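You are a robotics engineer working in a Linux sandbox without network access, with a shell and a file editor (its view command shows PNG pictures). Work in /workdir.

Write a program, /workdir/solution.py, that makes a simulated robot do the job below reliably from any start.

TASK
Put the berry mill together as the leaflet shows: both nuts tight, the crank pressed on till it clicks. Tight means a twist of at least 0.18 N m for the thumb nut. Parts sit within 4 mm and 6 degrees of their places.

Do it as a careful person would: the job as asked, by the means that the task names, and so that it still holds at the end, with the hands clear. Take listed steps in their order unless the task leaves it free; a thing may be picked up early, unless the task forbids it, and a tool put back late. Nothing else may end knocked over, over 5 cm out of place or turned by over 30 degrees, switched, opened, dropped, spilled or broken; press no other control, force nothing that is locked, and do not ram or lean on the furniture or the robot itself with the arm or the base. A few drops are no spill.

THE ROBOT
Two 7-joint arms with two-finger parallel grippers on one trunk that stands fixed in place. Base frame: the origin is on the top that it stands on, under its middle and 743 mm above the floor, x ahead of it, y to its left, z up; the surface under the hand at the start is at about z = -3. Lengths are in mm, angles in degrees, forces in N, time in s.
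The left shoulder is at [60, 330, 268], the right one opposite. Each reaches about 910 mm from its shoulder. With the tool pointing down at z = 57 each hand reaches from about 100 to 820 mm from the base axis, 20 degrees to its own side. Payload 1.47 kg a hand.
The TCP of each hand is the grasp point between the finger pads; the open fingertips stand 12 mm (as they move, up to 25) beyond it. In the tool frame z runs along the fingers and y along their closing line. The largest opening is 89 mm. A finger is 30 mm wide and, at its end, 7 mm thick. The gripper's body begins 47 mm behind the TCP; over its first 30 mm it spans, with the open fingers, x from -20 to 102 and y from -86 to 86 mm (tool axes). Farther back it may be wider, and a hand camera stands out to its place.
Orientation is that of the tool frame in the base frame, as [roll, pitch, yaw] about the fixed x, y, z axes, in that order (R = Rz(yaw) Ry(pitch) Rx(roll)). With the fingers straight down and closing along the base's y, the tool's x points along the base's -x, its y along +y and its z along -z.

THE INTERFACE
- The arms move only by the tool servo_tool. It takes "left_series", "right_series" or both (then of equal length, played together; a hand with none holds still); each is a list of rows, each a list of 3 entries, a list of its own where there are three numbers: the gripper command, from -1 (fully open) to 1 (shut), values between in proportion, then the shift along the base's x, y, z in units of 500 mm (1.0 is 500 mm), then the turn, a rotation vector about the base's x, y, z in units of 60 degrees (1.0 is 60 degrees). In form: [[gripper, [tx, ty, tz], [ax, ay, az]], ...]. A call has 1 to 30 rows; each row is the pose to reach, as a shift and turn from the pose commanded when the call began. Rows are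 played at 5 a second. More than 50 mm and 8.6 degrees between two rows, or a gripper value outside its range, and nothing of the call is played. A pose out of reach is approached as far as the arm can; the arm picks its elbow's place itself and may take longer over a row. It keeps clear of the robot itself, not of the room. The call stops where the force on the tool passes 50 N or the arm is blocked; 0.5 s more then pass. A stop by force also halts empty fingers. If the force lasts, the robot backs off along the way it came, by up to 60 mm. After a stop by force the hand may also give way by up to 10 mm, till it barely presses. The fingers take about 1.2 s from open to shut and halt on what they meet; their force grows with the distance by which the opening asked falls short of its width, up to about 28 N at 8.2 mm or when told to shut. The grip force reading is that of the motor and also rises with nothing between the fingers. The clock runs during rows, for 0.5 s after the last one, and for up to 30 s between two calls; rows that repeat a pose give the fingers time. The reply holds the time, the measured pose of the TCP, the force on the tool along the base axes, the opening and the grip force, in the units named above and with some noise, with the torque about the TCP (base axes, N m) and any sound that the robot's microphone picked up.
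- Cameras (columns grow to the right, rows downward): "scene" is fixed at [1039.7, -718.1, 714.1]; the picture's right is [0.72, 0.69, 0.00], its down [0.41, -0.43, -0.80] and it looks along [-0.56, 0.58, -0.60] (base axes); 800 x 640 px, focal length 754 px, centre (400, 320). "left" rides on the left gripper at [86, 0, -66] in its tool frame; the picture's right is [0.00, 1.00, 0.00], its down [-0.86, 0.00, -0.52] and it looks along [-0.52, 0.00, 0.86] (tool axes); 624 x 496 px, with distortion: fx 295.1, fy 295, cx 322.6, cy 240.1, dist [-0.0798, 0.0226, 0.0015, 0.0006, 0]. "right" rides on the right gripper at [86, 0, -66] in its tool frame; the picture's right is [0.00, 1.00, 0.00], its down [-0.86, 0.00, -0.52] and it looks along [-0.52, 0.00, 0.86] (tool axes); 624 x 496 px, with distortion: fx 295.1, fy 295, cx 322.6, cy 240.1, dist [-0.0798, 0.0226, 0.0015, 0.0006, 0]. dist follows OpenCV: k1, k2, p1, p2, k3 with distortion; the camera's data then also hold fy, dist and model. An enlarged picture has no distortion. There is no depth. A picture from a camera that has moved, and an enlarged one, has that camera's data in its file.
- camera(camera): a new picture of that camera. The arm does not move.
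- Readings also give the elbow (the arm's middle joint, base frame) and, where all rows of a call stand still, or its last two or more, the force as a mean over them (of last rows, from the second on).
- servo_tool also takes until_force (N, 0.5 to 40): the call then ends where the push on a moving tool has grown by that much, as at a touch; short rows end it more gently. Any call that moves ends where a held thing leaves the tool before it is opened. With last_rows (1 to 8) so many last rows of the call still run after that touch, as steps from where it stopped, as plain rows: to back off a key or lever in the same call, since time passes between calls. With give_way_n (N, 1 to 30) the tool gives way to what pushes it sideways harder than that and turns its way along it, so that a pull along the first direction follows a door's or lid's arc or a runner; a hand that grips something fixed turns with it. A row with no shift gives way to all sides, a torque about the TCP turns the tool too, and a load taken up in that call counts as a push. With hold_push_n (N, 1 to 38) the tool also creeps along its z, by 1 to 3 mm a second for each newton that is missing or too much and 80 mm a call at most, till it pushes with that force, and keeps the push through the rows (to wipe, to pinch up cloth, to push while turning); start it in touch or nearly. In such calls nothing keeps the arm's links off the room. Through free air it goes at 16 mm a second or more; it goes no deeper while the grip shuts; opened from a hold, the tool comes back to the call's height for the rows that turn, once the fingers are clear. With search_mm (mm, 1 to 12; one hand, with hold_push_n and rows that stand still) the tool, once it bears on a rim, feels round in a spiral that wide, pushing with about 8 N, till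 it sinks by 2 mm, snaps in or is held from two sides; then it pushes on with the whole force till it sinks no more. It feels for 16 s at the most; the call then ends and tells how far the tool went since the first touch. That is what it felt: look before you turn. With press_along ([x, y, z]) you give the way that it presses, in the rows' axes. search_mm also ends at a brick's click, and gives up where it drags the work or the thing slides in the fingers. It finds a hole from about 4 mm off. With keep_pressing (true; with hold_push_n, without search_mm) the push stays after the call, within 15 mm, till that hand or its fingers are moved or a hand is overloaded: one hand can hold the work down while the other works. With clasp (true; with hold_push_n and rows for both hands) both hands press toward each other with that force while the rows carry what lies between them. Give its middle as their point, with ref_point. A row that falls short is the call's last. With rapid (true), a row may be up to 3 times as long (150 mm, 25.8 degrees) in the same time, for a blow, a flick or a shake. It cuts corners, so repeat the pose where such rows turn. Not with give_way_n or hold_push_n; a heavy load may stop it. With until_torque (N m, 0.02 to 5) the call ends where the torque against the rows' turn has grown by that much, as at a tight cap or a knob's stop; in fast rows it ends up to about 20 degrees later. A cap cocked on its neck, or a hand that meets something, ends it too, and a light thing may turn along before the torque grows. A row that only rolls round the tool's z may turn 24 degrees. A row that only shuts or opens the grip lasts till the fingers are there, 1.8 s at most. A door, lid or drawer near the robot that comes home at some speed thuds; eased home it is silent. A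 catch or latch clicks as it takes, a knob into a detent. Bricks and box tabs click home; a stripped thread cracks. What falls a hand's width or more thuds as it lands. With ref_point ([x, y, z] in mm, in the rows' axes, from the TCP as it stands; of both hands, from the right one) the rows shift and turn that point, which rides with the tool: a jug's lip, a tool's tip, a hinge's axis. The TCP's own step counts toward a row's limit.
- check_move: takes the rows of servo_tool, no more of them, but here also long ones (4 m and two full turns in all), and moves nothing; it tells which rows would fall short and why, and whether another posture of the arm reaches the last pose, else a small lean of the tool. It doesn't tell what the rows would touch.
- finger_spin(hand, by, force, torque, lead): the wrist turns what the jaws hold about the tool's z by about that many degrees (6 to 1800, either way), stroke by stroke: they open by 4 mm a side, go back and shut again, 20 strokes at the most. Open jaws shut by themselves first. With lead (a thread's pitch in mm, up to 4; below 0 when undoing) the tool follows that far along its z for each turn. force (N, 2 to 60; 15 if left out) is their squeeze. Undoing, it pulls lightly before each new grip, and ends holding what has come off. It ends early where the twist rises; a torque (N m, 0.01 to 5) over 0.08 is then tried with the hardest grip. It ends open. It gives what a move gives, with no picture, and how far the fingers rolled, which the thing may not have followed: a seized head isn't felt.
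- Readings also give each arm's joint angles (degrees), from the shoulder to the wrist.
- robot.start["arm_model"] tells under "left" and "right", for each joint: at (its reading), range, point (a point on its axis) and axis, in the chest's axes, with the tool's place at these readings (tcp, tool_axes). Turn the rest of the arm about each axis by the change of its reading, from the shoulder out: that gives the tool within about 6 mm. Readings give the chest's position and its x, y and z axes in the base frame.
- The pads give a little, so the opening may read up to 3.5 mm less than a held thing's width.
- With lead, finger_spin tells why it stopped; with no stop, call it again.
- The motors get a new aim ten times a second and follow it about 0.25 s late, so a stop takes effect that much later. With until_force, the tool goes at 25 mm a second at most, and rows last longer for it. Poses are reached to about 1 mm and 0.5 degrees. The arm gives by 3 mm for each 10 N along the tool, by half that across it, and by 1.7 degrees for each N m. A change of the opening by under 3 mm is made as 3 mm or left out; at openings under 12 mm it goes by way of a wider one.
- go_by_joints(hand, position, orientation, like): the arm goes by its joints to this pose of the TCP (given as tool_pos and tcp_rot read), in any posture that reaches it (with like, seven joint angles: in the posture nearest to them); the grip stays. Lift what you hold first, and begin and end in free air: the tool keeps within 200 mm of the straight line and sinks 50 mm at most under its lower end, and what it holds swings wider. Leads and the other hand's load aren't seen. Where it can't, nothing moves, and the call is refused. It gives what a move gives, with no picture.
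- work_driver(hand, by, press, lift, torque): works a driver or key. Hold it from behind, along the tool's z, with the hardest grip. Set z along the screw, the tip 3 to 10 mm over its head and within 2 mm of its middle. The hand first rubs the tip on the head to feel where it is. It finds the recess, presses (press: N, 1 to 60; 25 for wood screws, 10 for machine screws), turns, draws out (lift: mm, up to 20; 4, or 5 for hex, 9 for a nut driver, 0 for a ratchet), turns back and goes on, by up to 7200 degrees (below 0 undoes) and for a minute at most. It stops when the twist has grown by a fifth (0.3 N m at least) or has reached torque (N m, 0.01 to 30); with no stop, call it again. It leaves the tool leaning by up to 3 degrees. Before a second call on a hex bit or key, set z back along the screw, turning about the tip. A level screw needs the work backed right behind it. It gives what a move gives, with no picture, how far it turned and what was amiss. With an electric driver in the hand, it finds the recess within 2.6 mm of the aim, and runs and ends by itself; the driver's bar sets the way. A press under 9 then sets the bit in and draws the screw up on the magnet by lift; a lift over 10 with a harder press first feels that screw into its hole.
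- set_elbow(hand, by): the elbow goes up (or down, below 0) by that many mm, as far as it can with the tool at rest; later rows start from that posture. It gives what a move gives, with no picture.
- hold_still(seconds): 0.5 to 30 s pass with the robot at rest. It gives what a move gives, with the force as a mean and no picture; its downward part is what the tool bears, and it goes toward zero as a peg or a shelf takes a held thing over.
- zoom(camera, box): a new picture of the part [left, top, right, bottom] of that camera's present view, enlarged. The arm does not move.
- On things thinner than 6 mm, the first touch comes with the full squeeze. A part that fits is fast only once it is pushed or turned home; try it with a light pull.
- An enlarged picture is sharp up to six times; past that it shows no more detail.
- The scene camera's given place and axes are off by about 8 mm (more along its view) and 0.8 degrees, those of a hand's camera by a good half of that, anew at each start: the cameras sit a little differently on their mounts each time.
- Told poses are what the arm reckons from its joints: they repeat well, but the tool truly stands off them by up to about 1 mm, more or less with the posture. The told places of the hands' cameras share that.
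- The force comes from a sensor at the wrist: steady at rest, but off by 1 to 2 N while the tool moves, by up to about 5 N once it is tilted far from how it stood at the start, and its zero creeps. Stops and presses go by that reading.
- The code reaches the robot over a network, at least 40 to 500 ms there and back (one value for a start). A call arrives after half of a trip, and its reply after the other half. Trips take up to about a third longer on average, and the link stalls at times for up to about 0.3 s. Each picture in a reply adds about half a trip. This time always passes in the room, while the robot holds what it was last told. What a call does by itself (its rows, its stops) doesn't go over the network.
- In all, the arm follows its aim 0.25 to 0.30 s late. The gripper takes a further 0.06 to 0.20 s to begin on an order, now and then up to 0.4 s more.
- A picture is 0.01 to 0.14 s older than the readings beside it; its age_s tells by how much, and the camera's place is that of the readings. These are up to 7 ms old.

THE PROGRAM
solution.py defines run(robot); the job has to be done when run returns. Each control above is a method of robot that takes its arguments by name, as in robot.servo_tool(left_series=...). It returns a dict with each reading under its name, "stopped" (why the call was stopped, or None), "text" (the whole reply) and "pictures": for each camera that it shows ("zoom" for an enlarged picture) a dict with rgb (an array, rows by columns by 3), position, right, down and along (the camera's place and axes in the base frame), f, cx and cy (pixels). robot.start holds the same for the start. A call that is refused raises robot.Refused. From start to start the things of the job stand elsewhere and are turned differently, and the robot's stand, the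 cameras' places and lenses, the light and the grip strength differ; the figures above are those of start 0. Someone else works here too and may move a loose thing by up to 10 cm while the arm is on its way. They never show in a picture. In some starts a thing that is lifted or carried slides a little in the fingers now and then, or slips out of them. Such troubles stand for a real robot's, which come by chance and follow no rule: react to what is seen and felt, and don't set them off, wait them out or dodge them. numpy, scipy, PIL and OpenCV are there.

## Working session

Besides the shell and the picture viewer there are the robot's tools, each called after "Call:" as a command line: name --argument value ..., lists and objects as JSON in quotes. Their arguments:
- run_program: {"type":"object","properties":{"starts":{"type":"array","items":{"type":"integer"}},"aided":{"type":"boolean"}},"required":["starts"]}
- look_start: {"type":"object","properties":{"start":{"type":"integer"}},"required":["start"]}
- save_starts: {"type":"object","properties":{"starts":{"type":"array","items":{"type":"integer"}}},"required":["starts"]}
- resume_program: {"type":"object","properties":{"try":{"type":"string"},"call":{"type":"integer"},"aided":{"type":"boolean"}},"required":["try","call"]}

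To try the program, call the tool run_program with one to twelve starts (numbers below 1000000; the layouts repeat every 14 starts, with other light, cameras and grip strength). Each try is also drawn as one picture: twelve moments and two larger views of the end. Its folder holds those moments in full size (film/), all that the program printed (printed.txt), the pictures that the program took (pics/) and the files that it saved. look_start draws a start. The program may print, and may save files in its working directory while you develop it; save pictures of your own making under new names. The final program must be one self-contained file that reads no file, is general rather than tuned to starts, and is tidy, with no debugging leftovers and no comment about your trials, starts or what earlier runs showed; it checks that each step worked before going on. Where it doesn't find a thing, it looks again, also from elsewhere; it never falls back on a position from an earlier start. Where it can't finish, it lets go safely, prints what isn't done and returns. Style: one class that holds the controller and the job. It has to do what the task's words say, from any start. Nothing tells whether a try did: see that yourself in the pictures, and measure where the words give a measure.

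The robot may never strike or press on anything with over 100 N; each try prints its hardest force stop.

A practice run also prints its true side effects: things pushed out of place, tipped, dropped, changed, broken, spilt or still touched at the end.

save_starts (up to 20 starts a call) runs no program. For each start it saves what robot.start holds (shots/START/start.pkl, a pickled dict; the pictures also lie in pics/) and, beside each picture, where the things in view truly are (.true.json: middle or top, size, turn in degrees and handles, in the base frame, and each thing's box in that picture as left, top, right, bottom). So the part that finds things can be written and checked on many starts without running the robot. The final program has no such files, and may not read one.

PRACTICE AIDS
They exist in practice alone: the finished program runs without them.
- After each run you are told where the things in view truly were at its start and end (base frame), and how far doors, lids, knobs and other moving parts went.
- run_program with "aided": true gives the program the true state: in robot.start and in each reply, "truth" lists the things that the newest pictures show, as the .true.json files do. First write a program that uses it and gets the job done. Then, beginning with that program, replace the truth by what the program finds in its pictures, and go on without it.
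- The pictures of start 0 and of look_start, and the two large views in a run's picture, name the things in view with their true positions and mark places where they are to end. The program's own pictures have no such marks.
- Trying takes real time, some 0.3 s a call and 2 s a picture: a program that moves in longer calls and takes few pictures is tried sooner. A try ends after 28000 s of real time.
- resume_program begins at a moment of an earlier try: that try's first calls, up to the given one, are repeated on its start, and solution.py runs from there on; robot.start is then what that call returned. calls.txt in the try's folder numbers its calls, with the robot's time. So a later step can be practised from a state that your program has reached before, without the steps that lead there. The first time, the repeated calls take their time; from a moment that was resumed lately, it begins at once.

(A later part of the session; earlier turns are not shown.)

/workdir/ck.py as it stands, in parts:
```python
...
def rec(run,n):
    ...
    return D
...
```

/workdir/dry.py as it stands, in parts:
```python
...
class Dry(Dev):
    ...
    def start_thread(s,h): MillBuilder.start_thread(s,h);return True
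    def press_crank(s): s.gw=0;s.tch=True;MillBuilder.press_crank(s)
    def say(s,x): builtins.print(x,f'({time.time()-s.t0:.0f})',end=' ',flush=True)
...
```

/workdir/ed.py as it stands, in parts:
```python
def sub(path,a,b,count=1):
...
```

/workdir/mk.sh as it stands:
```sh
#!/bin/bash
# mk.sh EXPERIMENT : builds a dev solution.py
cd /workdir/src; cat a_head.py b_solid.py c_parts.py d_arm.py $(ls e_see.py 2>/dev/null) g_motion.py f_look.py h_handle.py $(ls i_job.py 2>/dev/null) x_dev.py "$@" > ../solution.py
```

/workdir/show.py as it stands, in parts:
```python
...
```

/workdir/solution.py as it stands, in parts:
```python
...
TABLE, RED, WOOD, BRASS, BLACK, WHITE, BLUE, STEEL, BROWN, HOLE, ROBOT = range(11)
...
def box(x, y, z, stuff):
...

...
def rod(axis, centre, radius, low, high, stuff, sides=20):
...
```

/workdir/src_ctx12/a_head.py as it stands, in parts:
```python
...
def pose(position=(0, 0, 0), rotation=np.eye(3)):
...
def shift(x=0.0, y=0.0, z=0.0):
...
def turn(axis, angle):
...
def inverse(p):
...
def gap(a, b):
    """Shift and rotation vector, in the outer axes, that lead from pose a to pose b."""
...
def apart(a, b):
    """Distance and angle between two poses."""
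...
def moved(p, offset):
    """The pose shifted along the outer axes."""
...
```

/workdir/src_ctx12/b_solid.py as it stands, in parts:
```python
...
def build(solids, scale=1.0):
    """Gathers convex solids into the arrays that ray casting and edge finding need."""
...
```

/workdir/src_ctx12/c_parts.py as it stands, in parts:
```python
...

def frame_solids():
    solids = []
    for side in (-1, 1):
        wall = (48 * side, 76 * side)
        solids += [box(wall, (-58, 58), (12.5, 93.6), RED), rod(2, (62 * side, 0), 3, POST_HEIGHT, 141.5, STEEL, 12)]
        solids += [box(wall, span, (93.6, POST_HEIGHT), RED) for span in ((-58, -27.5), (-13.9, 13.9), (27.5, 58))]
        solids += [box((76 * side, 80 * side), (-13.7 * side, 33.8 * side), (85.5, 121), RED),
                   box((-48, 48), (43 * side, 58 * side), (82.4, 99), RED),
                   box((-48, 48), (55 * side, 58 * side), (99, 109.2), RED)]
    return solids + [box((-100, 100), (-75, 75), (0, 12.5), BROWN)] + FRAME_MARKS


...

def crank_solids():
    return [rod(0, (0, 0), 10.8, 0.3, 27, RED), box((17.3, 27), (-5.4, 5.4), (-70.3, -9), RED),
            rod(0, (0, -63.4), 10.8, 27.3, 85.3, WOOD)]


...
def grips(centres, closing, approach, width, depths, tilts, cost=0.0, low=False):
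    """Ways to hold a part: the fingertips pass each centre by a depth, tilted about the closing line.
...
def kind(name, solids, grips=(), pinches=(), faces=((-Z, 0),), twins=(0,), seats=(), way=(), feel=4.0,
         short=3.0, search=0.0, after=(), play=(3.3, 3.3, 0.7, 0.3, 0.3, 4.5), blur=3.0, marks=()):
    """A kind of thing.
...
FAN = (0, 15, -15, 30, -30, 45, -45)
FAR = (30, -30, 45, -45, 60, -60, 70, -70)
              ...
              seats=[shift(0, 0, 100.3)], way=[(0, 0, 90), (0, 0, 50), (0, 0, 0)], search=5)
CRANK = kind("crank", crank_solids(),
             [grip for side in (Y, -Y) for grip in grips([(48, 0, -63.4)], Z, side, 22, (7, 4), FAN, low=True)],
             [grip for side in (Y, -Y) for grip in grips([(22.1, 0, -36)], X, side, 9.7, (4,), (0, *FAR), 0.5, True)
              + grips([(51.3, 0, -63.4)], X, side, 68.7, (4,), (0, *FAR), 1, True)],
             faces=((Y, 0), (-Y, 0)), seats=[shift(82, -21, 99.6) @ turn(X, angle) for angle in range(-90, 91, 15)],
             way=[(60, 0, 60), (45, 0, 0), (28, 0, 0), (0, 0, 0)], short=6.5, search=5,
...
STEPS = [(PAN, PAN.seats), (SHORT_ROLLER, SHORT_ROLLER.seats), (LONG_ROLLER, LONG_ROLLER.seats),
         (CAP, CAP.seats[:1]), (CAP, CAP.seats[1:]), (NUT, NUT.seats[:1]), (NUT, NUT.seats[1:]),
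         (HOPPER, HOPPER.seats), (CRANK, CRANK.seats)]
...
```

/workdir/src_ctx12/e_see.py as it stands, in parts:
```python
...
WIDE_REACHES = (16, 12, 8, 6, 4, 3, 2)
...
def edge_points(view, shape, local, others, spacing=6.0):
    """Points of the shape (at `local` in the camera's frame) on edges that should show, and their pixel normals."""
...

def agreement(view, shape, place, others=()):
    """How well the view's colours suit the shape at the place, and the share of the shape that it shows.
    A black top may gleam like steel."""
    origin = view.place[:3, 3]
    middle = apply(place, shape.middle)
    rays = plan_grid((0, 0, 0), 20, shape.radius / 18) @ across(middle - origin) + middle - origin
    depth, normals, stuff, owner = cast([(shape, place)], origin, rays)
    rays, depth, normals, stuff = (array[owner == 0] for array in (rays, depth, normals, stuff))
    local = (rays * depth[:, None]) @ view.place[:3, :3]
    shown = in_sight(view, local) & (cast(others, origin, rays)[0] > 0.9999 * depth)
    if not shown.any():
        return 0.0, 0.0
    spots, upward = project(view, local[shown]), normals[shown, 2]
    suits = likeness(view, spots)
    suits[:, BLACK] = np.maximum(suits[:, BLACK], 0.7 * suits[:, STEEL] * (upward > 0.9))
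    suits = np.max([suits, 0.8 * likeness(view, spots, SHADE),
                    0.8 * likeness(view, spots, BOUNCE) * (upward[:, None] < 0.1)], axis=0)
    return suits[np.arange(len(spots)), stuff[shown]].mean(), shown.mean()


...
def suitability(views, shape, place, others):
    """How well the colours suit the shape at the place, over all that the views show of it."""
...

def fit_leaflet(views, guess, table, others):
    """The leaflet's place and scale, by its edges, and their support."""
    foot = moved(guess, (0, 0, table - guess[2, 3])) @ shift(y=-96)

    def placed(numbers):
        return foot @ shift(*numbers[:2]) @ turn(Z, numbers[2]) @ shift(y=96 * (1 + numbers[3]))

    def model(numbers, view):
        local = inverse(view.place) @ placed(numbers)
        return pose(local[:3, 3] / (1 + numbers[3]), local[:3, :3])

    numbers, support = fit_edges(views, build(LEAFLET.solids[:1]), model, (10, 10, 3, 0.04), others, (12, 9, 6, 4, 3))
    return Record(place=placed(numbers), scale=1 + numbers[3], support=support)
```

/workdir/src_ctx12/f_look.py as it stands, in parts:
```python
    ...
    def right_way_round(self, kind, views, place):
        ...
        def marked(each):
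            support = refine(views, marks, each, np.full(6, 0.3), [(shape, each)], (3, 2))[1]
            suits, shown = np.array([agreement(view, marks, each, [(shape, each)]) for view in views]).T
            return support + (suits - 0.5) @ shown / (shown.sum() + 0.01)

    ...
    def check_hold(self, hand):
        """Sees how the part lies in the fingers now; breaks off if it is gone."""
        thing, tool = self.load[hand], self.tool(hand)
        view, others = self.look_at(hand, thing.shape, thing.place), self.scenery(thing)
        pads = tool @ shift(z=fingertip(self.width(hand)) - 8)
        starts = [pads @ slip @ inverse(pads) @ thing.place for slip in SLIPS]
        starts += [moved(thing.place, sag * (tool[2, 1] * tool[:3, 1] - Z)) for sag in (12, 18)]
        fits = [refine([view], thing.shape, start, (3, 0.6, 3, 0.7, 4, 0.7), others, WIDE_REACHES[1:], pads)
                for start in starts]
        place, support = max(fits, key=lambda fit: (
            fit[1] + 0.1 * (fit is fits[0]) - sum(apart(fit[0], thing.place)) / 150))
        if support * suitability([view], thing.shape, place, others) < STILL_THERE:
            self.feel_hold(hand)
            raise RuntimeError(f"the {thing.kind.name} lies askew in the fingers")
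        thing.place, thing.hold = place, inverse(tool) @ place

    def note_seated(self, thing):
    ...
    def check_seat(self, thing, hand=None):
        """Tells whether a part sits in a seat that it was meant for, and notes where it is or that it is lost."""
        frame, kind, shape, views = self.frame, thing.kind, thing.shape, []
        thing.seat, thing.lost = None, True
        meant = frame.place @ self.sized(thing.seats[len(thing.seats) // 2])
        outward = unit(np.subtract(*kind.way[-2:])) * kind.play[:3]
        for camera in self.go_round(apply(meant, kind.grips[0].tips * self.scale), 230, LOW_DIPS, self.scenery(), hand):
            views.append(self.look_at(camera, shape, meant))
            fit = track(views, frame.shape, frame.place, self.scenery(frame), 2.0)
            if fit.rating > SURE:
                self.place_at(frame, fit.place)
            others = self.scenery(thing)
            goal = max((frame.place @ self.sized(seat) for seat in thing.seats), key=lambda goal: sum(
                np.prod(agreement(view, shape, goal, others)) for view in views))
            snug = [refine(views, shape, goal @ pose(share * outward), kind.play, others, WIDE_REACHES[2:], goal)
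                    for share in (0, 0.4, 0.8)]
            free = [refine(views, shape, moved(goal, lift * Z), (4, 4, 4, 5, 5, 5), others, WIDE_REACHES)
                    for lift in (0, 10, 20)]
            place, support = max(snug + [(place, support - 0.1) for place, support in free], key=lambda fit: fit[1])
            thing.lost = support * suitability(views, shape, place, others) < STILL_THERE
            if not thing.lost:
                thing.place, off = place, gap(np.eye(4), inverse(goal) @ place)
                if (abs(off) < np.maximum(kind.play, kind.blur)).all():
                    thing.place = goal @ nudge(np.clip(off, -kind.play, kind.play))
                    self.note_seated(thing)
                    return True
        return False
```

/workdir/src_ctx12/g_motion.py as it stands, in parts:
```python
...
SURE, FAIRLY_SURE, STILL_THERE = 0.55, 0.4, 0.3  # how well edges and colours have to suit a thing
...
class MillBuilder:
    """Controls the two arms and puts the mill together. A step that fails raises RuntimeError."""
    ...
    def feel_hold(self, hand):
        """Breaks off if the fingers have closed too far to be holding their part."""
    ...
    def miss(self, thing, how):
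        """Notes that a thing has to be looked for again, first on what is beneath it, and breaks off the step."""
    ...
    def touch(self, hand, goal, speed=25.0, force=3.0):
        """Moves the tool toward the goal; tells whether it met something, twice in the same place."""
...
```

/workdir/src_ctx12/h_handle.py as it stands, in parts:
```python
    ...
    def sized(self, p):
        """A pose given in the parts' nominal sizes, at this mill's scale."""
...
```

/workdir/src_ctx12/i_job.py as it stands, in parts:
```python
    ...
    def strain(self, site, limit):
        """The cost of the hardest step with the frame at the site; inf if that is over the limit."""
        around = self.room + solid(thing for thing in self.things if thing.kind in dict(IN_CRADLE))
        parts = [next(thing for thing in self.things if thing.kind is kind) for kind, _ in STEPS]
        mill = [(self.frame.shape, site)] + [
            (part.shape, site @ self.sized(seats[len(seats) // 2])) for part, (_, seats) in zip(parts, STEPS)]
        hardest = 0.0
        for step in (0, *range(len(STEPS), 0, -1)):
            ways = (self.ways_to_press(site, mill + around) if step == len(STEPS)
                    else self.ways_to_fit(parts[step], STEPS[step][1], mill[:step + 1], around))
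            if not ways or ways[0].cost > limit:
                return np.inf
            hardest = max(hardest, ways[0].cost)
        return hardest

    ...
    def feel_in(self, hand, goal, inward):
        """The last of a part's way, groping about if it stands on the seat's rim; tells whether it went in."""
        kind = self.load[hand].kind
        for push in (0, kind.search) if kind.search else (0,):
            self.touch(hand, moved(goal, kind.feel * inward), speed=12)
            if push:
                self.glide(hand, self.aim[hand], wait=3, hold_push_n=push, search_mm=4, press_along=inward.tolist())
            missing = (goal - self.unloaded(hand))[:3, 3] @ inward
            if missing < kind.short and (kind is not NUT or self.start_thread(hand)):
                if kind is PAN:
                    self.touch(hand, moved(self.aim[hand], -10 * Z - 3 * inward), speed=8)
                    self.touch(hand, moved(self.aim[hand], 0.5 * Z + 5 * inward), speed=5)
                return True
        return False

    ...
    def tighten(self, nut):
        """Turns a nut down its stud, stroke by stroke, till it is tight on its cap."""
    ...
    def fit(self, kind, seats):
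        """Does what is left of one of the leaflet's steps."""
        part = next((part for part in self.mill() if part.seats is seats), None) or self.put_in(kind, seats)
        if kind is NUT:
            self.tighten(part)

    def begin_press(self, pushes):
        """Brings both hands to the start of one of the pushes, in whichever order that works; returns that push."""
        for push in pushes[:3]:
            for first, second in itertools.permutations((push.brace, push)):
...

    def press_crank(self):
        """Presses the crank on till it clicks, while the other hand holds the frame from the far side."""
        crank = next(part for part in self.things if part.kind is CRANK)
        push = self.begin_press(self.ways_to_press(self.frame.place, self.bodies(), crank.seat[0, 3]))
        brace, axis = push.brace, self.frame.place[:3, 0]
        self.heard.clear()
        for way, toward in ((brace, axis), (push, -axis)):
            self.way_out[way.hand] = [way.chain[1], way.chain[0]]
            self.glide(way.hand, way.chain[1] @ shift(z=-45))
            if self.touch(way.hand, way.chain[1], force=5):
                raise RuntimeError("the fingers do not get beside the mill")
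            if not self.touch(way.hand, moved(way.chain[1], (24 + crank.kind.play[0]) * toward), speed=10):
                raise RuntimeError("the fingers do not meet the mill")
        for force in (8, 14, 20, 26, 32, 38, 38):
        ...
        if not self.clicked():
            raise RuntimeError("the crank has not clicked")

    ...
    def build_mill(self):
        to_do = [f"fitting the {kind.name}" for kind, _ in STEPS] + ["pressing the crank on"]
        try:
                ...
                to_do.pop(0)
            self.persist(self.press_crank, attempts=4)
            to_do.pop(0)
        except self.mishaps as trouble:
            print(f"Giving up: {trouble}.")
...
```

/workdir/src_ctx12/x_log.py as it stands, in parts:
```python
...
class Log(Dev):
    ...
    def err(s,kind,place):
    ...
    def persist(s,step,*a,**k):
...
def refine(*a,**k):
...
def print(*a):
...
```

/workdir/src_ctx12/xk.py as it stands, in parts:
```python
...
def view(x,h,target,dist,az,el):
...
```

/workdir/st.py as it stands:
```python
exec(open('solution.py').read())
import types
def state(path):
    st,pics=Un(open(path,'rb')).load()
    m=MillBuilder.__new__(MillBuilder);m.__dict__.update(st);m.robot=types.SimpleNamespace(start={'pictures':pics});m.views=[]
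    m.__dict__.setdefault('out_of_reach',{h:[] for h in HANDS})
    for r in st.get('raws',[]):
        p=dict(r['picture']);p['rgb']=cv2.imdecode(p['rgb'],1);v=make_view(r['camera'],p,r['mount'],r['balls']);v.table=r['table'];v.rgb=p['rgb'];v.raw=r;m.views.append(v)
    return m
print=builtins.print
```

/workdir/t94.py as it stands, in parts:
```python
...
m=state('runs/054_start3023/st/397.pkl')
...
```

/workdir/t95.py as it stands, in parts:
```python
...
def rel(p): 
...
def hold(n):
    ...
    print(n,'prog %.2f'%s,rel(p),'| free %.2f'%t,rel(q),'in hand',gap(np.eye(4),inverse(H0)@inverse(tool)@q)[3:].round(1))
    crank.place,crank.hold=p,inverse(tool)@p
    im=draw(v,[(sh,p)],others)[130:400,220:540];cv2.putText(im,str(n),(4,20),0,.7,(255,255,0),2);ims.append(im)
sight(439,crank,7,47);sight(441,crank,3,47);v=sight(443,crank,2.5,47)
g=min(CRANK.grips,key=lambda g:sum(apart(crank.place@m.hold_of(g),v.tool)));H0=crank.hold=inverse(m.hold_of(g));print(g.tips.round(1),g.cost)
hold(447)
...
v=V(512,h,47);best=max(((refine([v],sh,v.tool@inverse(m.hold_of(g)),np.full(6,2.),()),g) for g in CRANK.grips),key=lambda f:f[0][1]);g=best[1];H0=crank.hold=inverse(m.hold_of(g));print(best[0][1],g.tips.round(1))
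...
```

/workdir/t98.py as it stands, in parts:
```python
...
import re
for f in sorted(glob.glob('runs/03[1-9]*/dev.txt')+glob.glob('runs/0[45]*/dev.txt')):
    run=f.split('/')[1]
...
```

```bash
cd /workdir && export OMP_NUM_THREADS=1 OPENBLAS_NUM_THREADS=1 && cat > e1.py <<'E'
from ed import *
sub('f_look','thing.lost = support * suitability(views, shape, place, others) < STILL_THERE','thing.lost = support * suitability(views, shape, place, others) < FAIRLY_SURE')
sub('f_look','''        if support * suitability([view], thing.shape, place, others) < STILL_THERE:
            self.feel_hold(hand)
            raise RuntimeError(f"the {thing.kind.name} lies askew in the fingers")
        thing.place, thing.hold = place, inverse(tool) @ place
''','''        if thing.grip in BY_THE_HANDLE:
            place, support = roll(view, thing.shape, place, self.sized(HANDLE), others)
        seen = support * suitability([view], thing.shape, place, others) > STILL_THERE
        if seen:
            thing.place, thing.hold = place, inverse(tool) @ place
        if not seen or thing.grip in BY_THE_HANDLE and abs(thing.hold[1, 1]) > np.sin(np.radians(15)):
            self.feel_hold(hand)
            raise RuntimeError(f"the {thing.kind.name} lies askew in the fingers")
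''')
sub('e_see','''def fit_leaflet(''','''def roll(view, shape, place, handle, others):
    """Fits a held thing that may have rolled between the pads about its round handle: its place and the support."""
    starts = [place @ handle @ turn(X, angle) @ inverse(handle) for angle in (0, 8, -8, 16, -16, 24, -24, 32, -32)]
    fits = [refine([view], shape, start, (3, 3, 0.6, 4, 0.7, 4), others, WIDE_REACHES[1:], place @ handle)
            for start in starts]
    unrolled = refine([view], shape, place, np.full(6, 0.01), others, (2,))
    return max([unrolled] + fits, key=lambda fit: fit[1] + 0.08 * (fit is unrolled))


def fit_leaflet(''')
sub('c_parts','''CRANK = kind("crank", crank_solids(),
             [grip for side in (Y, -Y) for grip in grips([(48, 0, -63.4)], Z, side, 22, (7, 4), FAN, low=True)],
             [grip for side in (Y, -Y) for grip in grips([(22.1, 0, -36)], X, side, 9.7, (4,), (0, *FAR), 0.5, True)
              + grips([(51.3, 0, -63.4)], X, side, 68.7, (4,), (0, *FAR), 1, True)],
''','''HANDLE = shift(48, 0, -63.4)
BY_THE_HANDLE = [grip for side in (Y, -Y) for grip in grips([HANDLE[:3, 3]], Z, side, 22, (7, 4), FAN, low=True)]
BY_THE_CORNERS = [grip for grip in BY_THE_HANDLE if abs(grip.rotation[0, 2]) > 0.6]  # too weak a hold for fitting
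CRANK = kind("crank", crank_solids(), [grip for grip in BY_THE_HANDLE if grip not in BY_THE_CORNERS],
             [grip for side in (Y, -Y) for grip in grips([(22.1, 0, -36)], X, side, 9.7, (4,), (0, *FAR), 0.5, True)
              + grips([(51.3, 0, -63.4)], X, side, 68.7, (4,), (0, *FAR), 1, True)] + BY_THE_CORNERS,
''')
sub('i_job','''            self.touch(hand, moved(goal, kind.feel * inward), speed=12)
            if push:''','''            if not self.touch(hand, moved(goal, kind.feel * inward), speed=12) and kind is CRANK:
                return False  # the hub has passed beside the shaft
            if push:''')
sub('i_job','''            self.tighten(part)

''','''            self.tighten(part)
        if kind is CRANK:
            self.press_on(part)

''')
sub('i_job','''    def press_crank(self):
        """Presses the crank on till it clicks, while the other hand holds the frame from the far side."""
        crank = next(part for part in self.things if part.kind is CRANK)
''','''    def press_on(self, crank):
        """Presses the crank on till it clicks, while the other hand holds the frame from the far side."""
''')
sub('i_job','raise RuntimeError("the fingers do not get beside the mill")','self.miss(crank, "or the frame is in the fingers\' way")')
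sub('i_job','raise RuntimeError("the fingers do not meet the mill")','self.miss(crank, "or the frame is not met by the fingers")')
sub('i_job','raise RuntimeError("the crank has not clicked")','self.miss(crank, "has not clicked")')
sub('i_job',' for kind, _ in STEPS] + ["pressing the crank on"]',' for kind, _ in STEPS]')
sub('i_job','''            self.persist(self.press_crank, attempts=4)
            to_do.pop(0)
''','')
E
python e1.py && sed -i 's/def press_crank(s): s.gw=0;s.tch=True;MillBuilder.press_crank(s)/def press_on(s,c): s.gw=0;s.tch=True;MillBuilder.press_on(s,c)/' dry.py && ./mk.sh x_log.py && cat > t99.py <<'E'
exec(open('t94.py').read())
import re
H=m.sized(HANDLE)
if sys.argv[1]=='0':
    src=open('t95.py').read().split('\n',1)[1].replace("    crank.place,crank.hold=p,","    p,s=roll(v,sh,p,H,others);print('    new %.2f'%s,rel(p),round(np.degrees(np.arcsin((inverse(tool)@p)[1,1])),1))\n    crank.place,crank.hold=p,")
    exec(src)
else:
  R=[]
  for f in sorted(glob.glob('runs/03[79]*/dev.txt')+glob.glob('runs/0[45]*/dev.txt')):
    run=f.split('/')[1]
    for k in re.finditer(r'check_hold #(\d+) crank ok',open(f).read()):
        try: D=rec(run,int(k[1]))
        except Exception: continue
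        p,s=roll(D.v,D.shape,D.after,pose(HANDLE[:3,3]*D.scale),D.oth);s0=refine([D.v],D.shape,D.after,np.full(6,.01),D.oth,(2,))[1];R.append(s0)
        if apart(p,D.after)[0]>.5: print(run,k[1],'%.2f>%.2f'%(s0,s),gap(np.eye(4),inverse(D.after)@p).round(1),err(D,D.after),err(D,p))
  print(len(R),np.percentile(R,[0,5,25,50]).round(2))
E
(python t99.py 0 > o1.txt 2>&1 & python t99.py 1 > o2.txt 2>&1; wait); grep -v "frame\|crank" o1.txt | cut -c1-70; cat o2.txt
```

```text
<string>:18: RuntimeWarning: invalid value encountered in arcsin
[ 40.8  -0.5 -63.4] 0.375
447 prog 0.88 hub [-126.2 -230.8    6.3] axis [44.6 -0.5] | free 0.92 
    new 0.92 hub [-126.2 -230.8    6.3] axis [44.6 -0.5] 0.2
452 prog 0.93 hub [60.1  0.9 58.4] axis [-0.4  0.6] | free 0.90 hub [5
    new 0.90 hub [60.1  0.9 58.4] axis [-0.4  0.6] -0.1
455 prog 0.93 hub [44.4 -0.3  0.7] axis [ 0.2 -0.2] | free 0.90 hub [4
    new 0.93 hub [44.4 -0.2  0.7] axis [ 0.2 -0.2] -0.0
467 prog 0.74 hub [40.6  0.6 -6.1] axis [ 0.1 -0.4] | free 0.90 hub [4
    new 0.91 hub [43.9 -1.9 -7.3] axis [ 0.6 -5.5] 9.4
478 prog 0.70 hub [43.1  0.9  1.5] axis [ 0.2 -5. ] | free 0.86 hub [ 
    new 0.70 hub [43.1  0.9  1.5] axis [ 0.2 -5. ] 10.0
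0.7857142857142857 [ 48.   -7.  -63.4]
516 prog 0.53 hub [22.8  1.4 47.2] axis [ 4.9 -1.8] | free 0.85 hub [2
    new 0.64 hub [22.2 12.9 79.3] axis [ 4.7 -0.7] -33.3
519 prog 0.57 hub [48.8 11.9 84.4] axis [-0.5 13.4] | free 0.76 hub [4
    new 0.70 hub [ 43.9  38.6 105.3] axis [ 0.2 14.5] -66.5
522 prog 0.62 hub [56.1 37.4 68.1] axis [ 0.5 -5.9] | free 0.82 hub [5
    new 0.89 hub [56.6 64.5 73.3] axis [ 0.7 -5.8] nan
037_start180 129 0.67>0.78 [  4.5 -10.1  -0.2   3.5   0.    3. ] [ 0.3  0.7 -0.4] [-3.3 -4.2 -4.8]
039_start201 135 0.82>0.90 [ -0.8  27.6  -7.2 -26.6  -0.4   0. ] [-0.   1.1 -1.5] [ 3.6  1.5 12.1]
039_start204 113 0.88>1.00 [ 0.   0.5 -0.5 -0.6 -0.3  0.1] [ 1.5 -0.3 -1.6] [ 1.8 -0.5 -1.3]
039_start204 130 0.72>0.89 [-0.4  0.6  0.4 -3.   0.3  1.3] [ 0.5  0.5 -1.4] [-0.   0.2 -1.4]
039_start205 121 0.77>0.93 [-0.7  1.4 -0.9 -2.  -0.7  0.6] [-0.8 -0.  -1.4] [-0.4 -0.4 -0.7]
039_start206 109 0.54>0.72 [ 2.3 -9.6  0.4  7.6  0.4  2.8] [-0.6 -0.  -0.3] [ 2.2  3.  -1.8]
039_start206 113 0.60>0.75 [ 0.5 -1.5  0.8  2.5  0.5 -1.2] [2.3 1.8 0.3] [3.3 2.3 0.2]
048_start2823 124 0.75>0.87 [-0.9  1.5 -0.9 -2.4 -0.7  0.3] [ 0.7 -2.2  0.2] [ 1.3 -2.4  0.7]
048_start2823 130 0.74>0.91 [ 0.3 -0.6  0.   4.3 -0.  -4.4] [ 3.5 -0.9  0.9] [ 2.5 -0.7 -0.2]
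048_start2823 132 0.75>0.86 [-0.2 -1.7  0.1  2.7  0.  -1.2] [ 3.6 -0.6  0.6] [ 2.9  0.  -0.1]
048_start2830 109 0.81>0.90 [ 0.5 -0.2  0.2  2.8  0.1 -1.7] [-1.8 -0.6 -1.8] [-1.7 -0.1 -1.7]
051_start2848 136 0.71>0.81 [ 0.3 -0.8  0.5  2.1  0.4 -1. ] [ 0.4 -0.7 -0.6] [ 0.3 -0.2 -0.7]
188 [0.54 0.69 0.79 0.85]
```

View /workdir/v/a.png

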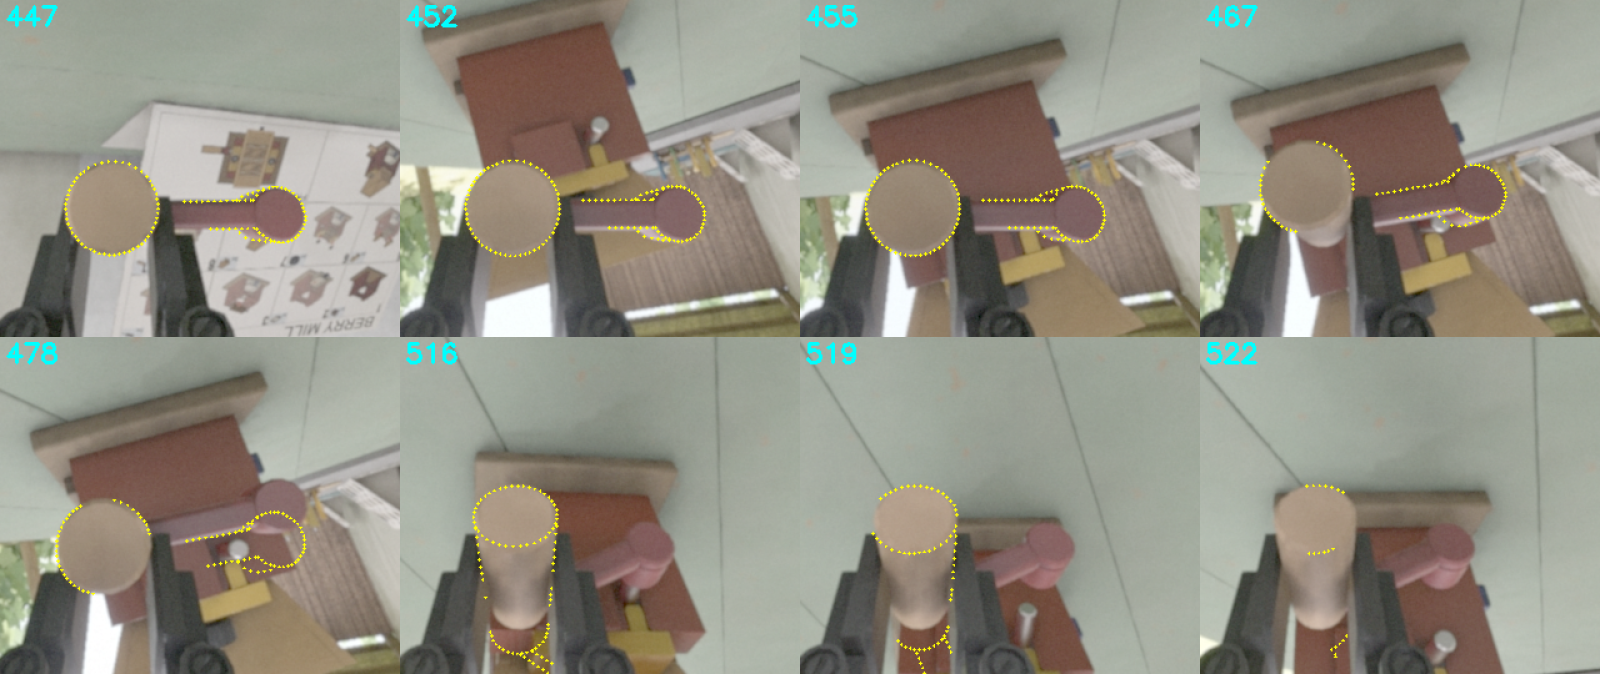

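```bash
cd /workdir && export OMP_NUM_THREADS=1 OPENBLAS_NUM_THREADS=1 && cat > e1.py <<'E'
from ed import *
s=open('src/e_see.py').read();a=s.index('def roll(');b=s.index('def fit_leaflet(')
s=s[:a]+'''def roll(view, shape, place, handle, others):
    """Fits a held thing that may have rolled between the pads about its round handle: its place and the support.
    The edges found are counted, so that a roll gains nothing by hiding some."""
    fits = [refine([view], shape, place, np.full(6, 0.01), others, (2,))]
    for angle in range(-35, 36, 7):
        start = place @ handle @ turn(X, angle) @ inverse(handle)
        fits.append(refine([view], shape, start, (3, 3, 0.6, 4, 0.7, 4), others, WIDE_REACHES[1:], place @ handle))
    return max(fits, key=lambda fit: (fit[1] + 0.06 * (fit is fits[0]) - 0.4) * len(
        edge_points(view, shape, inverse(view.place) @ fit[0], others)[0]))


'''+s[b:]
open('src/e_see.py','w').write(s)
E
python e1.py && ./mk.sh x_log.py; (python t99.py 0 > o1.txt 2>&1 & python t99.py 1 > o2.txt 2>&1; wait); grep  "new" o1.txt | cut -c1-70; cat o2.txt
```

```text
    new 0.92 hub [-126.2 -230.8    6.3] axis [44.6 -0.5] 0.2
    new 0.90 hub [60.1  0.9 58.4] axis [-0.4  0.6] -0.1
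    new 0.93 hub [44.4 -0.2  0.7] axis [ 0.2 -0.2] -0.0
    new 0.91 hub [43.8 -1.9 -7.3] axis [ 0.7 -5.5] 9.4
    new 0.69 hub [43.1  0.8  1.3] axis [ 0.2 -4.7] 9.8
    new 0.67 hub [22.4 13.  78.9] axis [4.8 1.2] -33.4
    new 0.70 hub [47.4 19.4 92.6] axis [-0.3 14.4] -44.3
    new 0.82 hub [45.4 17.1 42.8] axis [0.4 0.1] -44.2
039_start204 113 0.88>1.00 [ 0.   0.5 -0.5 -0.6 -0.3  0.1] [ 1.5 -0.3 -1.6] [ 1.8 -0.5 -1.3]
039_start204 130 0.72>0.89 [-0.4  0.6  0.4 -3.   0.3  1.3] [ 0.5  0.5 -1.4] [-0.   0.2 -1.4]
039_start205 121 0.77>0.93 [-0.7  1.4 -0.9 -2.  -0.7  0.6] [-0.8 -0.  -1.4] [-0.4 -0.4 -0.7]
039_start206 107 0.70>0.81 [ 3.4 -7.8 -0.3  2.5 -0.3  2.4] [ 1.  -0.  -1.2] [-2.4  1.  -6. ]
039_start206 109 0.54>0.68 [ 0.8 -2.6  1.3  4.2  0.7 -1.4] [-0.6 -0.  -0.3] [ 1.   0.9 -0.3]
039_start206 111 0.63>0.71 [ 0.4 -1.1  0.6  2.   0.3 -1. ] [ 1.   0.7 -0.5] [ 1.7  1.2 -0.6]
039_start206 113 0.60>0.75 [ 0.5 -1.5  0.8  2.5  0.5 -1.2] [2.3 1.8 0.3] [3.3 2.3 0.2]
039_start206 115 0.68>0.75 [ 0.4 -0.8  0.7  1.5  0.6 -0.9] [ 2.2  2.7 -0. ] [ 2.9  2.9 -0.1]
042_start2808 108 0.79>0.80 [ -0.8  13.8  -3.  -14.6  -1.    0.9] [ 1.6  0.4 -1.3] [3.  0.6 5.6]
042_start2810 136 0.88>0.92 [-0.1  1.7  0.7  2.4  0.5 -3.4] [ 1.3  0.1 -0. ] [ 0.8 -0.5 -0.2]
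046_start2815 121 0.68>0.78 [ 3.4 -7.6 -0.1  2.2 -0.2  2.4] [ 1.1 -0.2 -1.3] [-2.2  0.9 -5.9]
048_start2823 124 0.75>0.87 [-0.9  1.5 -0.9 -2.5 -0.7  0.3] [ 0.7 -2.2  0.2] [ 1.3 -2.4  0.7]
048_start2823 130 0.74>0.91 [ 0.3 -0.6  0.   4.2 -0.  -4.4] [ 3.5 -0.9  0.9] [ 2.5 -0.7 -0.2]
048_start2823 140 0.85>0.87 [ 0.1  0.5 -0.2 -0.5  0.2 -0. ] [ 2.5  1.4 -1.5] [ 2.8  1.2 -1.6]
048_start2823 142 0.78>0.84 [ 0.1  0.2 -0.6 -0.7 -0.6  2.8] [ 1.7  1.5 -1.2] [ 2.7  0.6 -0. ]
048_start2830 109 0.81>0.90 [ 0.5 -0.2  0.2  2.8  0.1 -1.7] [-1.8 -0.6 -1.8] [-1.7 -0.1 -1.7]
050_start2841 115 0.80>0.92 [-0.6  0.1 -0.3 -4.5 -0.2  3.3] [-0.5  0.5 -0.4] [-0.3  0.1 -0.4]
050_start2842 130 0.74>0.82 [-0.3  0.5 -0.2 -1.3 -0.3  0.5] [-1.4  1.1 -1.5] [-1.3  1.3 -1.3]
051_start2822 114 0.78>0.80 [ 0.7  0.1 -0.   0.7  0.1  0.1] [-1.3 -1.3 -2.1] [-0.7 -0.9 -1.6]
051_start2848 136 0.71>0.81 [ 0.3 -0.8  0.5  2.1  0.4 -1. ] [ 0.4 -0.7 -0.6] [ 0.3 -0.2 -0.7]
188 [0.54 0.69 0.79 0.85]
```

View /workdir/v/a.png

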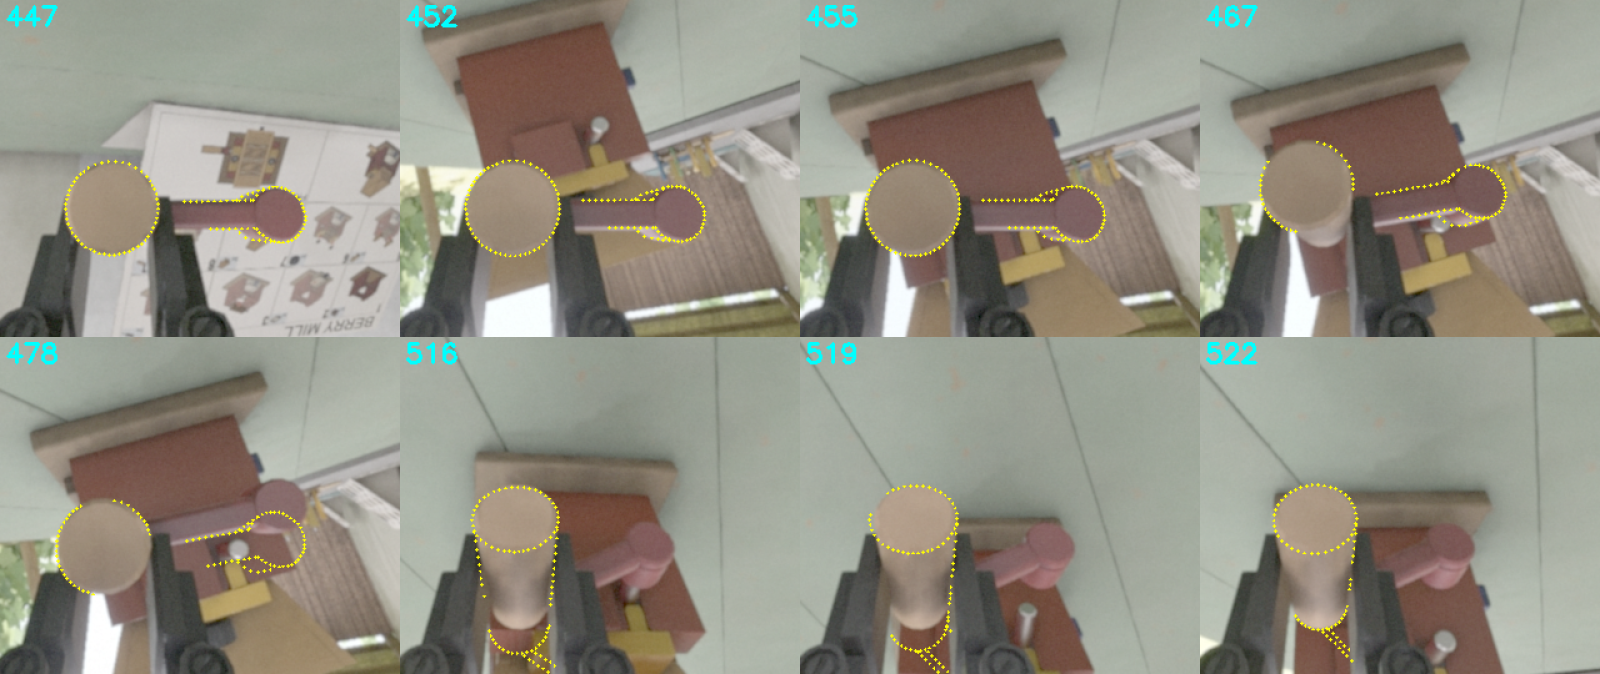

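```bash
cd /workdir && export OMP_NUM_THREADS=1 OPENBLAS_NUM_THREADS=1 && cat > t99.py <<'E'
exec(open('t94.py').read())
import re
def hub(v,shape,p,scale,oth):
    out=[]
    for n in (1,2):
        mk=build(CRANK.solids[:n],scale);o=list(oth)+[(shape,p)]
        out+=[round(refine([v],mk,p,np.full(6,.5),o,(3,2))[1],2),len(edge_points(v,mk,inverse(v.place)@p,o)[0])]
    return np.array(out).tolist()
if sys.argv[1]=='0':
    src=open('t95.py').read().split('\n',1)[1].replace("    crank.place,crank.hold=p,","    print('new',n,hub(v,sh,p,m.scale,others))\n    crank.place,crank.hold=p,").replace('CRANK.grips','BY_THE_HANDLE')
    exec(src)
else:
  R=[]
  for f in sorted(glob.glob('runs/03[79]*/dev.txt')+glob.glob('runs/0[45]*/dev.txt')):
    run=f.split('/')[1]
    for k in re.finditer(r'check_hold #(\d+) crank ok',open(f).read()):
        try: D=rec(run,int(k[1]))
        except Exception: continue
        R.append((hub(D.v,D.shape,D.after,D.scale,D.oth),run,k[1]))
  for r in sorted(R)[:12]: print(r)
  print(np.percentile([r[0] for r in R],[0,2,5,10,25,50],axis=0).round(2))
E
(python t99.py 0 > o1.txt 2>&1 & python t99.py 1 > o2.txt 2>&1; wait); grep  "new" o1.txt | cut -c1-70; cat o2.txt
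```

```text
new 447 [0.88, 27.0, 0.86, 44.0]
new 452 [0.92, 27.0, 0.92, 44.0]
new 455 [0.88, 26.0, 0.88, 43.0]
new 467 [0.5, 27.0, 0.7, 49.0]
new 478 [0.56, 25.0, 0.55, 40.0]
new 516 [0.23, 35.0, 0.25, 57.0]
new 519 [0.16, 37.0, 0.28, 60.0]
new 522 [0.0, 38.0, 0.2, 61.0]
([0.0, 0.0, 0.76, 54.0], '050_start2839', '104')
([0.0, 6.0, 0.93, 62.0], '042_start2811', '121')
([0.5, 28.0, 0.61, 50.0], '048_start2823', '130')
([0.55, 28.0, 0.6, 48.0], '039_start204', '130')
([0.58, 36.0, 0.81, 87.0], '042_start2811', '131')
([0.58, 39.0, 0.64, 67.0], '051_start2846', '106')
([0.59, 30.0, 0.73, 53.0], '048_start2823', '142')
([0.59, 34.0, 0.79, 62.0], '050_start2836', '109')
([0.61, 28.0, 0.62, 50.0], '048_start2823', '124')
([0.61, 31.0, 0.65, 54.0], '039_start200', '104')
([0.61, 39.0, 0.83, 113.0], '050_start2839', '114')
([0.62, 39.0, 0.64, 63.0], '039_start201', '135')
[[ 0.    0.    0.6  38.  ]
 [ 0.57 11.    0.63 46.  ]
 [ 0.61 27.    0.64 49.  ]
 [ 0.66 28.    0.68 50.  ]
 [ 0.79 30.    0.77 53.  ]
 [ 0.85 34.    0.82 59.  ]]
```

```bash
cd /workdir && export OMP_NUM_THREADS=1 OPENBLAS_NUM_THREADS=1 && cp src_ctx12/e_see.py src_ctx12/c_parts.py src_ctx12/f_look.py src/ && cat > e1.py <<'E'
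from ed import *
sub('f_look','thing.lost = support * suitability(views, shape, place, others) < STILL_THERE','thing.lost = support * suitability(views, shape, place, others) < FAIRLY_SURE')
sub('f_look','''        if support * suitability([view], thing.shape, place, others) < STILL_THERE:
            self.feel_hold(hand)
''','''        rolled = thing.grip in CRANK.grips and support_of(  # the handle is round, so only the arm shows a roll
            [view], build(CRANK_ARM, self.scale), place, others + [(thing.shape, place)]) < 0.5
        if rolled or support * suitability([view], thing.shape, place, others) < STILL_THERE:
            self.feel_hold(hand)
''')
sub('f_look','''            support = refine(views, marks, each, np.full(6, 0.3), [(shape, each)], (3, 2))[1]
''','')
sub('f_look','return support + (suits - 0.5)','return support_of(views, marks, each, [(shape, each)]) + (suits - 0.5)')
sub('e_see','''def agreement(''','''def support_of(views, shape, place, others):
    """The share of the shape's edges that the views show right at the place."""
    return refine(views, shape, place, np.full(6, 0.35), others, (3, 2))[1]


def agreement(''')
sub('c_parts','''def crank_solids():
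    return [rod(0, (0, 0), 10.8, 0.3, 27, RED), box((17.3, 27), (-5.4, 5.4), (-70.3, -9), RED),
            rod(0, (0, -63.4), 10.8, 27.3, 85.3, WOOD)]
''','''def crank_solids():
    return CRANK_ARM + [rod(0, (0, -63.4), 10.8, 27.3, 85.3, WOOD)]
''')
sub('c_parts','''

def frame_solids''','''CRANK_ARM = [rod(0, (0, 0), 10.8, 0.3, 27, RED), box((17.3, 27), (-5.4, 5.4), (-70.3, -9), RED)]


def frame_solids''')
sub('c_parts','Z, side, 22, (7, 4), FAN, low=True)],','Z, side, 22, (7, 4), FAN[:5], low=True)],')
sub('c_parts','''              + grips([(51.3, 0, -63.4)]''','''              + grips([(48, 0, -63.4)], Z, side, 22, (7, 4), FAN[5:], low=True)
              + grips([(51.3, 0, -63.4)]''')
sub('i_job','return False  # the hub has passed beside the shaft','''raise RuntimeError("the crank's hub has not met the shaft")''')
E
python e1.py && sed -n 5,12p src/c_parts.py && ./fin.sh && python un.py && diff final_v3.py solution.py | grep -c '^>' && cat dall.sh && ./mk.sh x_log.py && timeout 560 bash dall.sh 2>&1 | cut -c1-200 | tail -30
```

```text
USUAL_SCALE = 0.96
POST_HEIGHT = 121.4
FRAME_MARKS = [box((-40, 40), (62, 68.5), (12.5, 27.8), BROWN), box((-80, -76), (13.7, 33.8), (85.5, 121), RED)]
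CRANK_ARM = [rod(0, (0, 0), 10.8, 0.3, 27, RED), box((17.3, 27), (-5.4, 5.4), (-70.3, -9), RED)]


def frame_solids():
    solids = []
unused ['run', '__init__']
long [] blank3 0
23
cd /workdir; ./mk.sh x0.py; export OMP_NUM_THREADS=1 OPENBLAS_NUM_THREADS=1
timeout 560 python dry.py 14 1 2 3 4 5 6 > o1.txt 2>&1 & timeout 560 python dry.py 7 8 9 10 11 12 13 > o2.txt 2>&1; wait; cat o1.txt o2.txt | uniq | cut -c1-420
LAY[375  46] (40) cran:r3.1 (41) Trouble: the crank's hub has not met the shaft.
LAY[305  -6] (42) cran:r1.9 (42) Trouble: the crank's hub has not met the shaft.
LAY[361 -50] (43) cran:r2.1 (44) Trouble: the crank's hub has not met the shaft.
LAY[361 -50] (44) cran:r2.1 (45) Trouble: the crank's hub has not met the shaft.
LAY[361 -50] (46) cran:r2.4 (47) Trouble: the crank's hub has not met the shaft.
LAY[361 -50] (47) cran:r2.5 (48) Trouble: the crank's hub has not met the shaft.
LAY[361 -50] (49) cran:r2.8 (49) Trouble: the crank's hub has not met the shaft.
LAY[361 -50] (50) cran:r2.8 (51) Trouble: the crank's hub has not met the shaft.
LAY[361 -50] (51) cran:r3.1 (52) Trouble: the crank's hub has not met the shaft.
LAY[361 -50] (53) cran:r3.2 (54) Trouble: the crank's hub has not met the shaft.
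Giving up: a step keeps failing.
LAY[361 -50] (54) Not done: fitting the crank.
   calls 459 robot time 863 cpu 55
== 13 (0) pan:r0.8 (2) shor:r0.3 (3) long:r0.6 (4) cap:r0.4 (5) cap:r1.8 (6) nut:r0.3 (6) nut:r0.2 (7) nut:r0.2 (7) nut:r0.1 (8) hopp:r4.6 (8) cran:r1.8 (10) LAY[539  24] (10) cran:r2.0 (11) Trouble: 
LAY[469  -4] (11) cran:r2.3 (12) Trouble: the crank's hub has not met the shaft.
LAY[469  -4] (12) cran:r2.3 (13) Trouble: the crank's hub has not met the shaft.
LAY[469  -4] (13) cran:r2.6 (14) Trouble: the crank's hub has not met the shaft.
LAY[469  -4] (14) cran:r2.6 (15) Trouble: the crank's hub has not met the shaft.
LAY[469  -4] (15) cran:l2.7 (16) Trouble: the crank's hub has not met the shaft.
LAY[511  94] (17) cran:l2.6 (17) Trouble: the crank's hub has not met the shaft.
LAY[511  94] (17) cran:l3.0 (18) Trouble: the crank's hub has not met the shaft.
LAY[511  94] (18) cran:l3.2 (20) Trouble: the crank's hub has not met the shaft.
LAY[437  39] (20) cran:l3.0 (21) Trouble: the crank's hub has not met the shaft.
LAY[437  39] (22) cran:l3.3 (23) Trouble: the crank's hub has not met the shaft.
LAY[437  39] (24) cran:l3.3 (25) Trouble: the crank's hub has not met the shaft.
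LAY[437  39] (25) cran:r3.5 (27) Trouble: the crank's hub has not met the shaft.
LAY[522   2] (28) cran:r3.1 (29) Trouble: the crank's hub has not met the shaft.
Giving up: a step keeps failing.
LAY[522   2] (29) Not done: fitting the crank.
   calls 448 robot time 869 cpu 29
```

```bash
cd /workdir && grep -n "def touch\|def feel_in\|def start_thread" dry.py | cut -c1-200; sed -i 's/^    def press_on(s,c):/    def feel_in(s,h,*a):\n        s.tch=s.load[h].kind is CRANK;r=MillBuilder.feel_in(s,h,*a);s.tch=False;return r\n    def press_on(s,c):/' dry.py && timeout 570 bash dall.sh 2>&1 | sed -E 's/^(== [0-9]+).*hopp/\1 hopp/' | cut -c1-150 | grep -v "^   calls"
```

```text
53:    def start_thread(s,h): MillBuilder.start_thread(s,h);return True
== 14 hopp:r3.4 (9) cran:l2.1 (11) The mill is put together.
== 1 hopp:l0.1 (38) cran:l1.9 (38) The mill is put together.
== 2 hopp:r0.1 (9) cran:r2.0 (10) The mill is put together.
== 3 hopp:r1.4 (36) cran:r2.3 (37) The mill is put together.
== 4 hopp:r0.1 (14) cran:r2.0 (15) The mill is put together.
== 5 hopp:l2.7 (40) cran:l1.9 (41) The mill is put together.
== 6 hopp:l0.2 (11) cran:l2.9 (11) The mill is put together.
== 7 hopp:l0.4 (32) cran:l2.6 (34) The mill is put together.
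== 8 hopp:r2.1 (8) cran:r2.4 (9) LAY[475 -40] (9) cran:r1.7 (10) The mill is put together.
== 9 hopp:r0.6 (45) cran:r3.6 (46) The mill is put together.
== 10 hopp:l0.2 (13) cran:l6.7 (14) The mill is put together.
== 11 hopp:r1.1 (11) cran:r3.0 (13) LAY[754   4] (13) cran:r3.2 (13) The mill is put together.
== 12 hopp:r0.0 (44) cran:r1.9 (45) The mill is put together.
== 13 hopp:r4.6 (10) cran:r1.8 (12) LAY[539  24] (12) cran:r2.0 (13) The mill is put together.
```

```bash
cd /workdir && cat > src/x_np.py <<'E'

_glide=MillBuilder.glide;_press=MillBuilder.press_on
def _g(s,h,*p,**k):
    if getattr(s,'presses',0)==1 and 'hold_push_n' in k and 'search_mm' not in k: return None
    return _glide(s,h,*p,**k)
def _p(s,c):
    s.presses=getattr(s,'presses',0)+1;return _press(s,c)
MillBuilder.glide=_g;MillBuilder.press_on=_p
E
./mk.sh x_log.py x_np.py && python -c "import solution"
```

```text
(no output)
```

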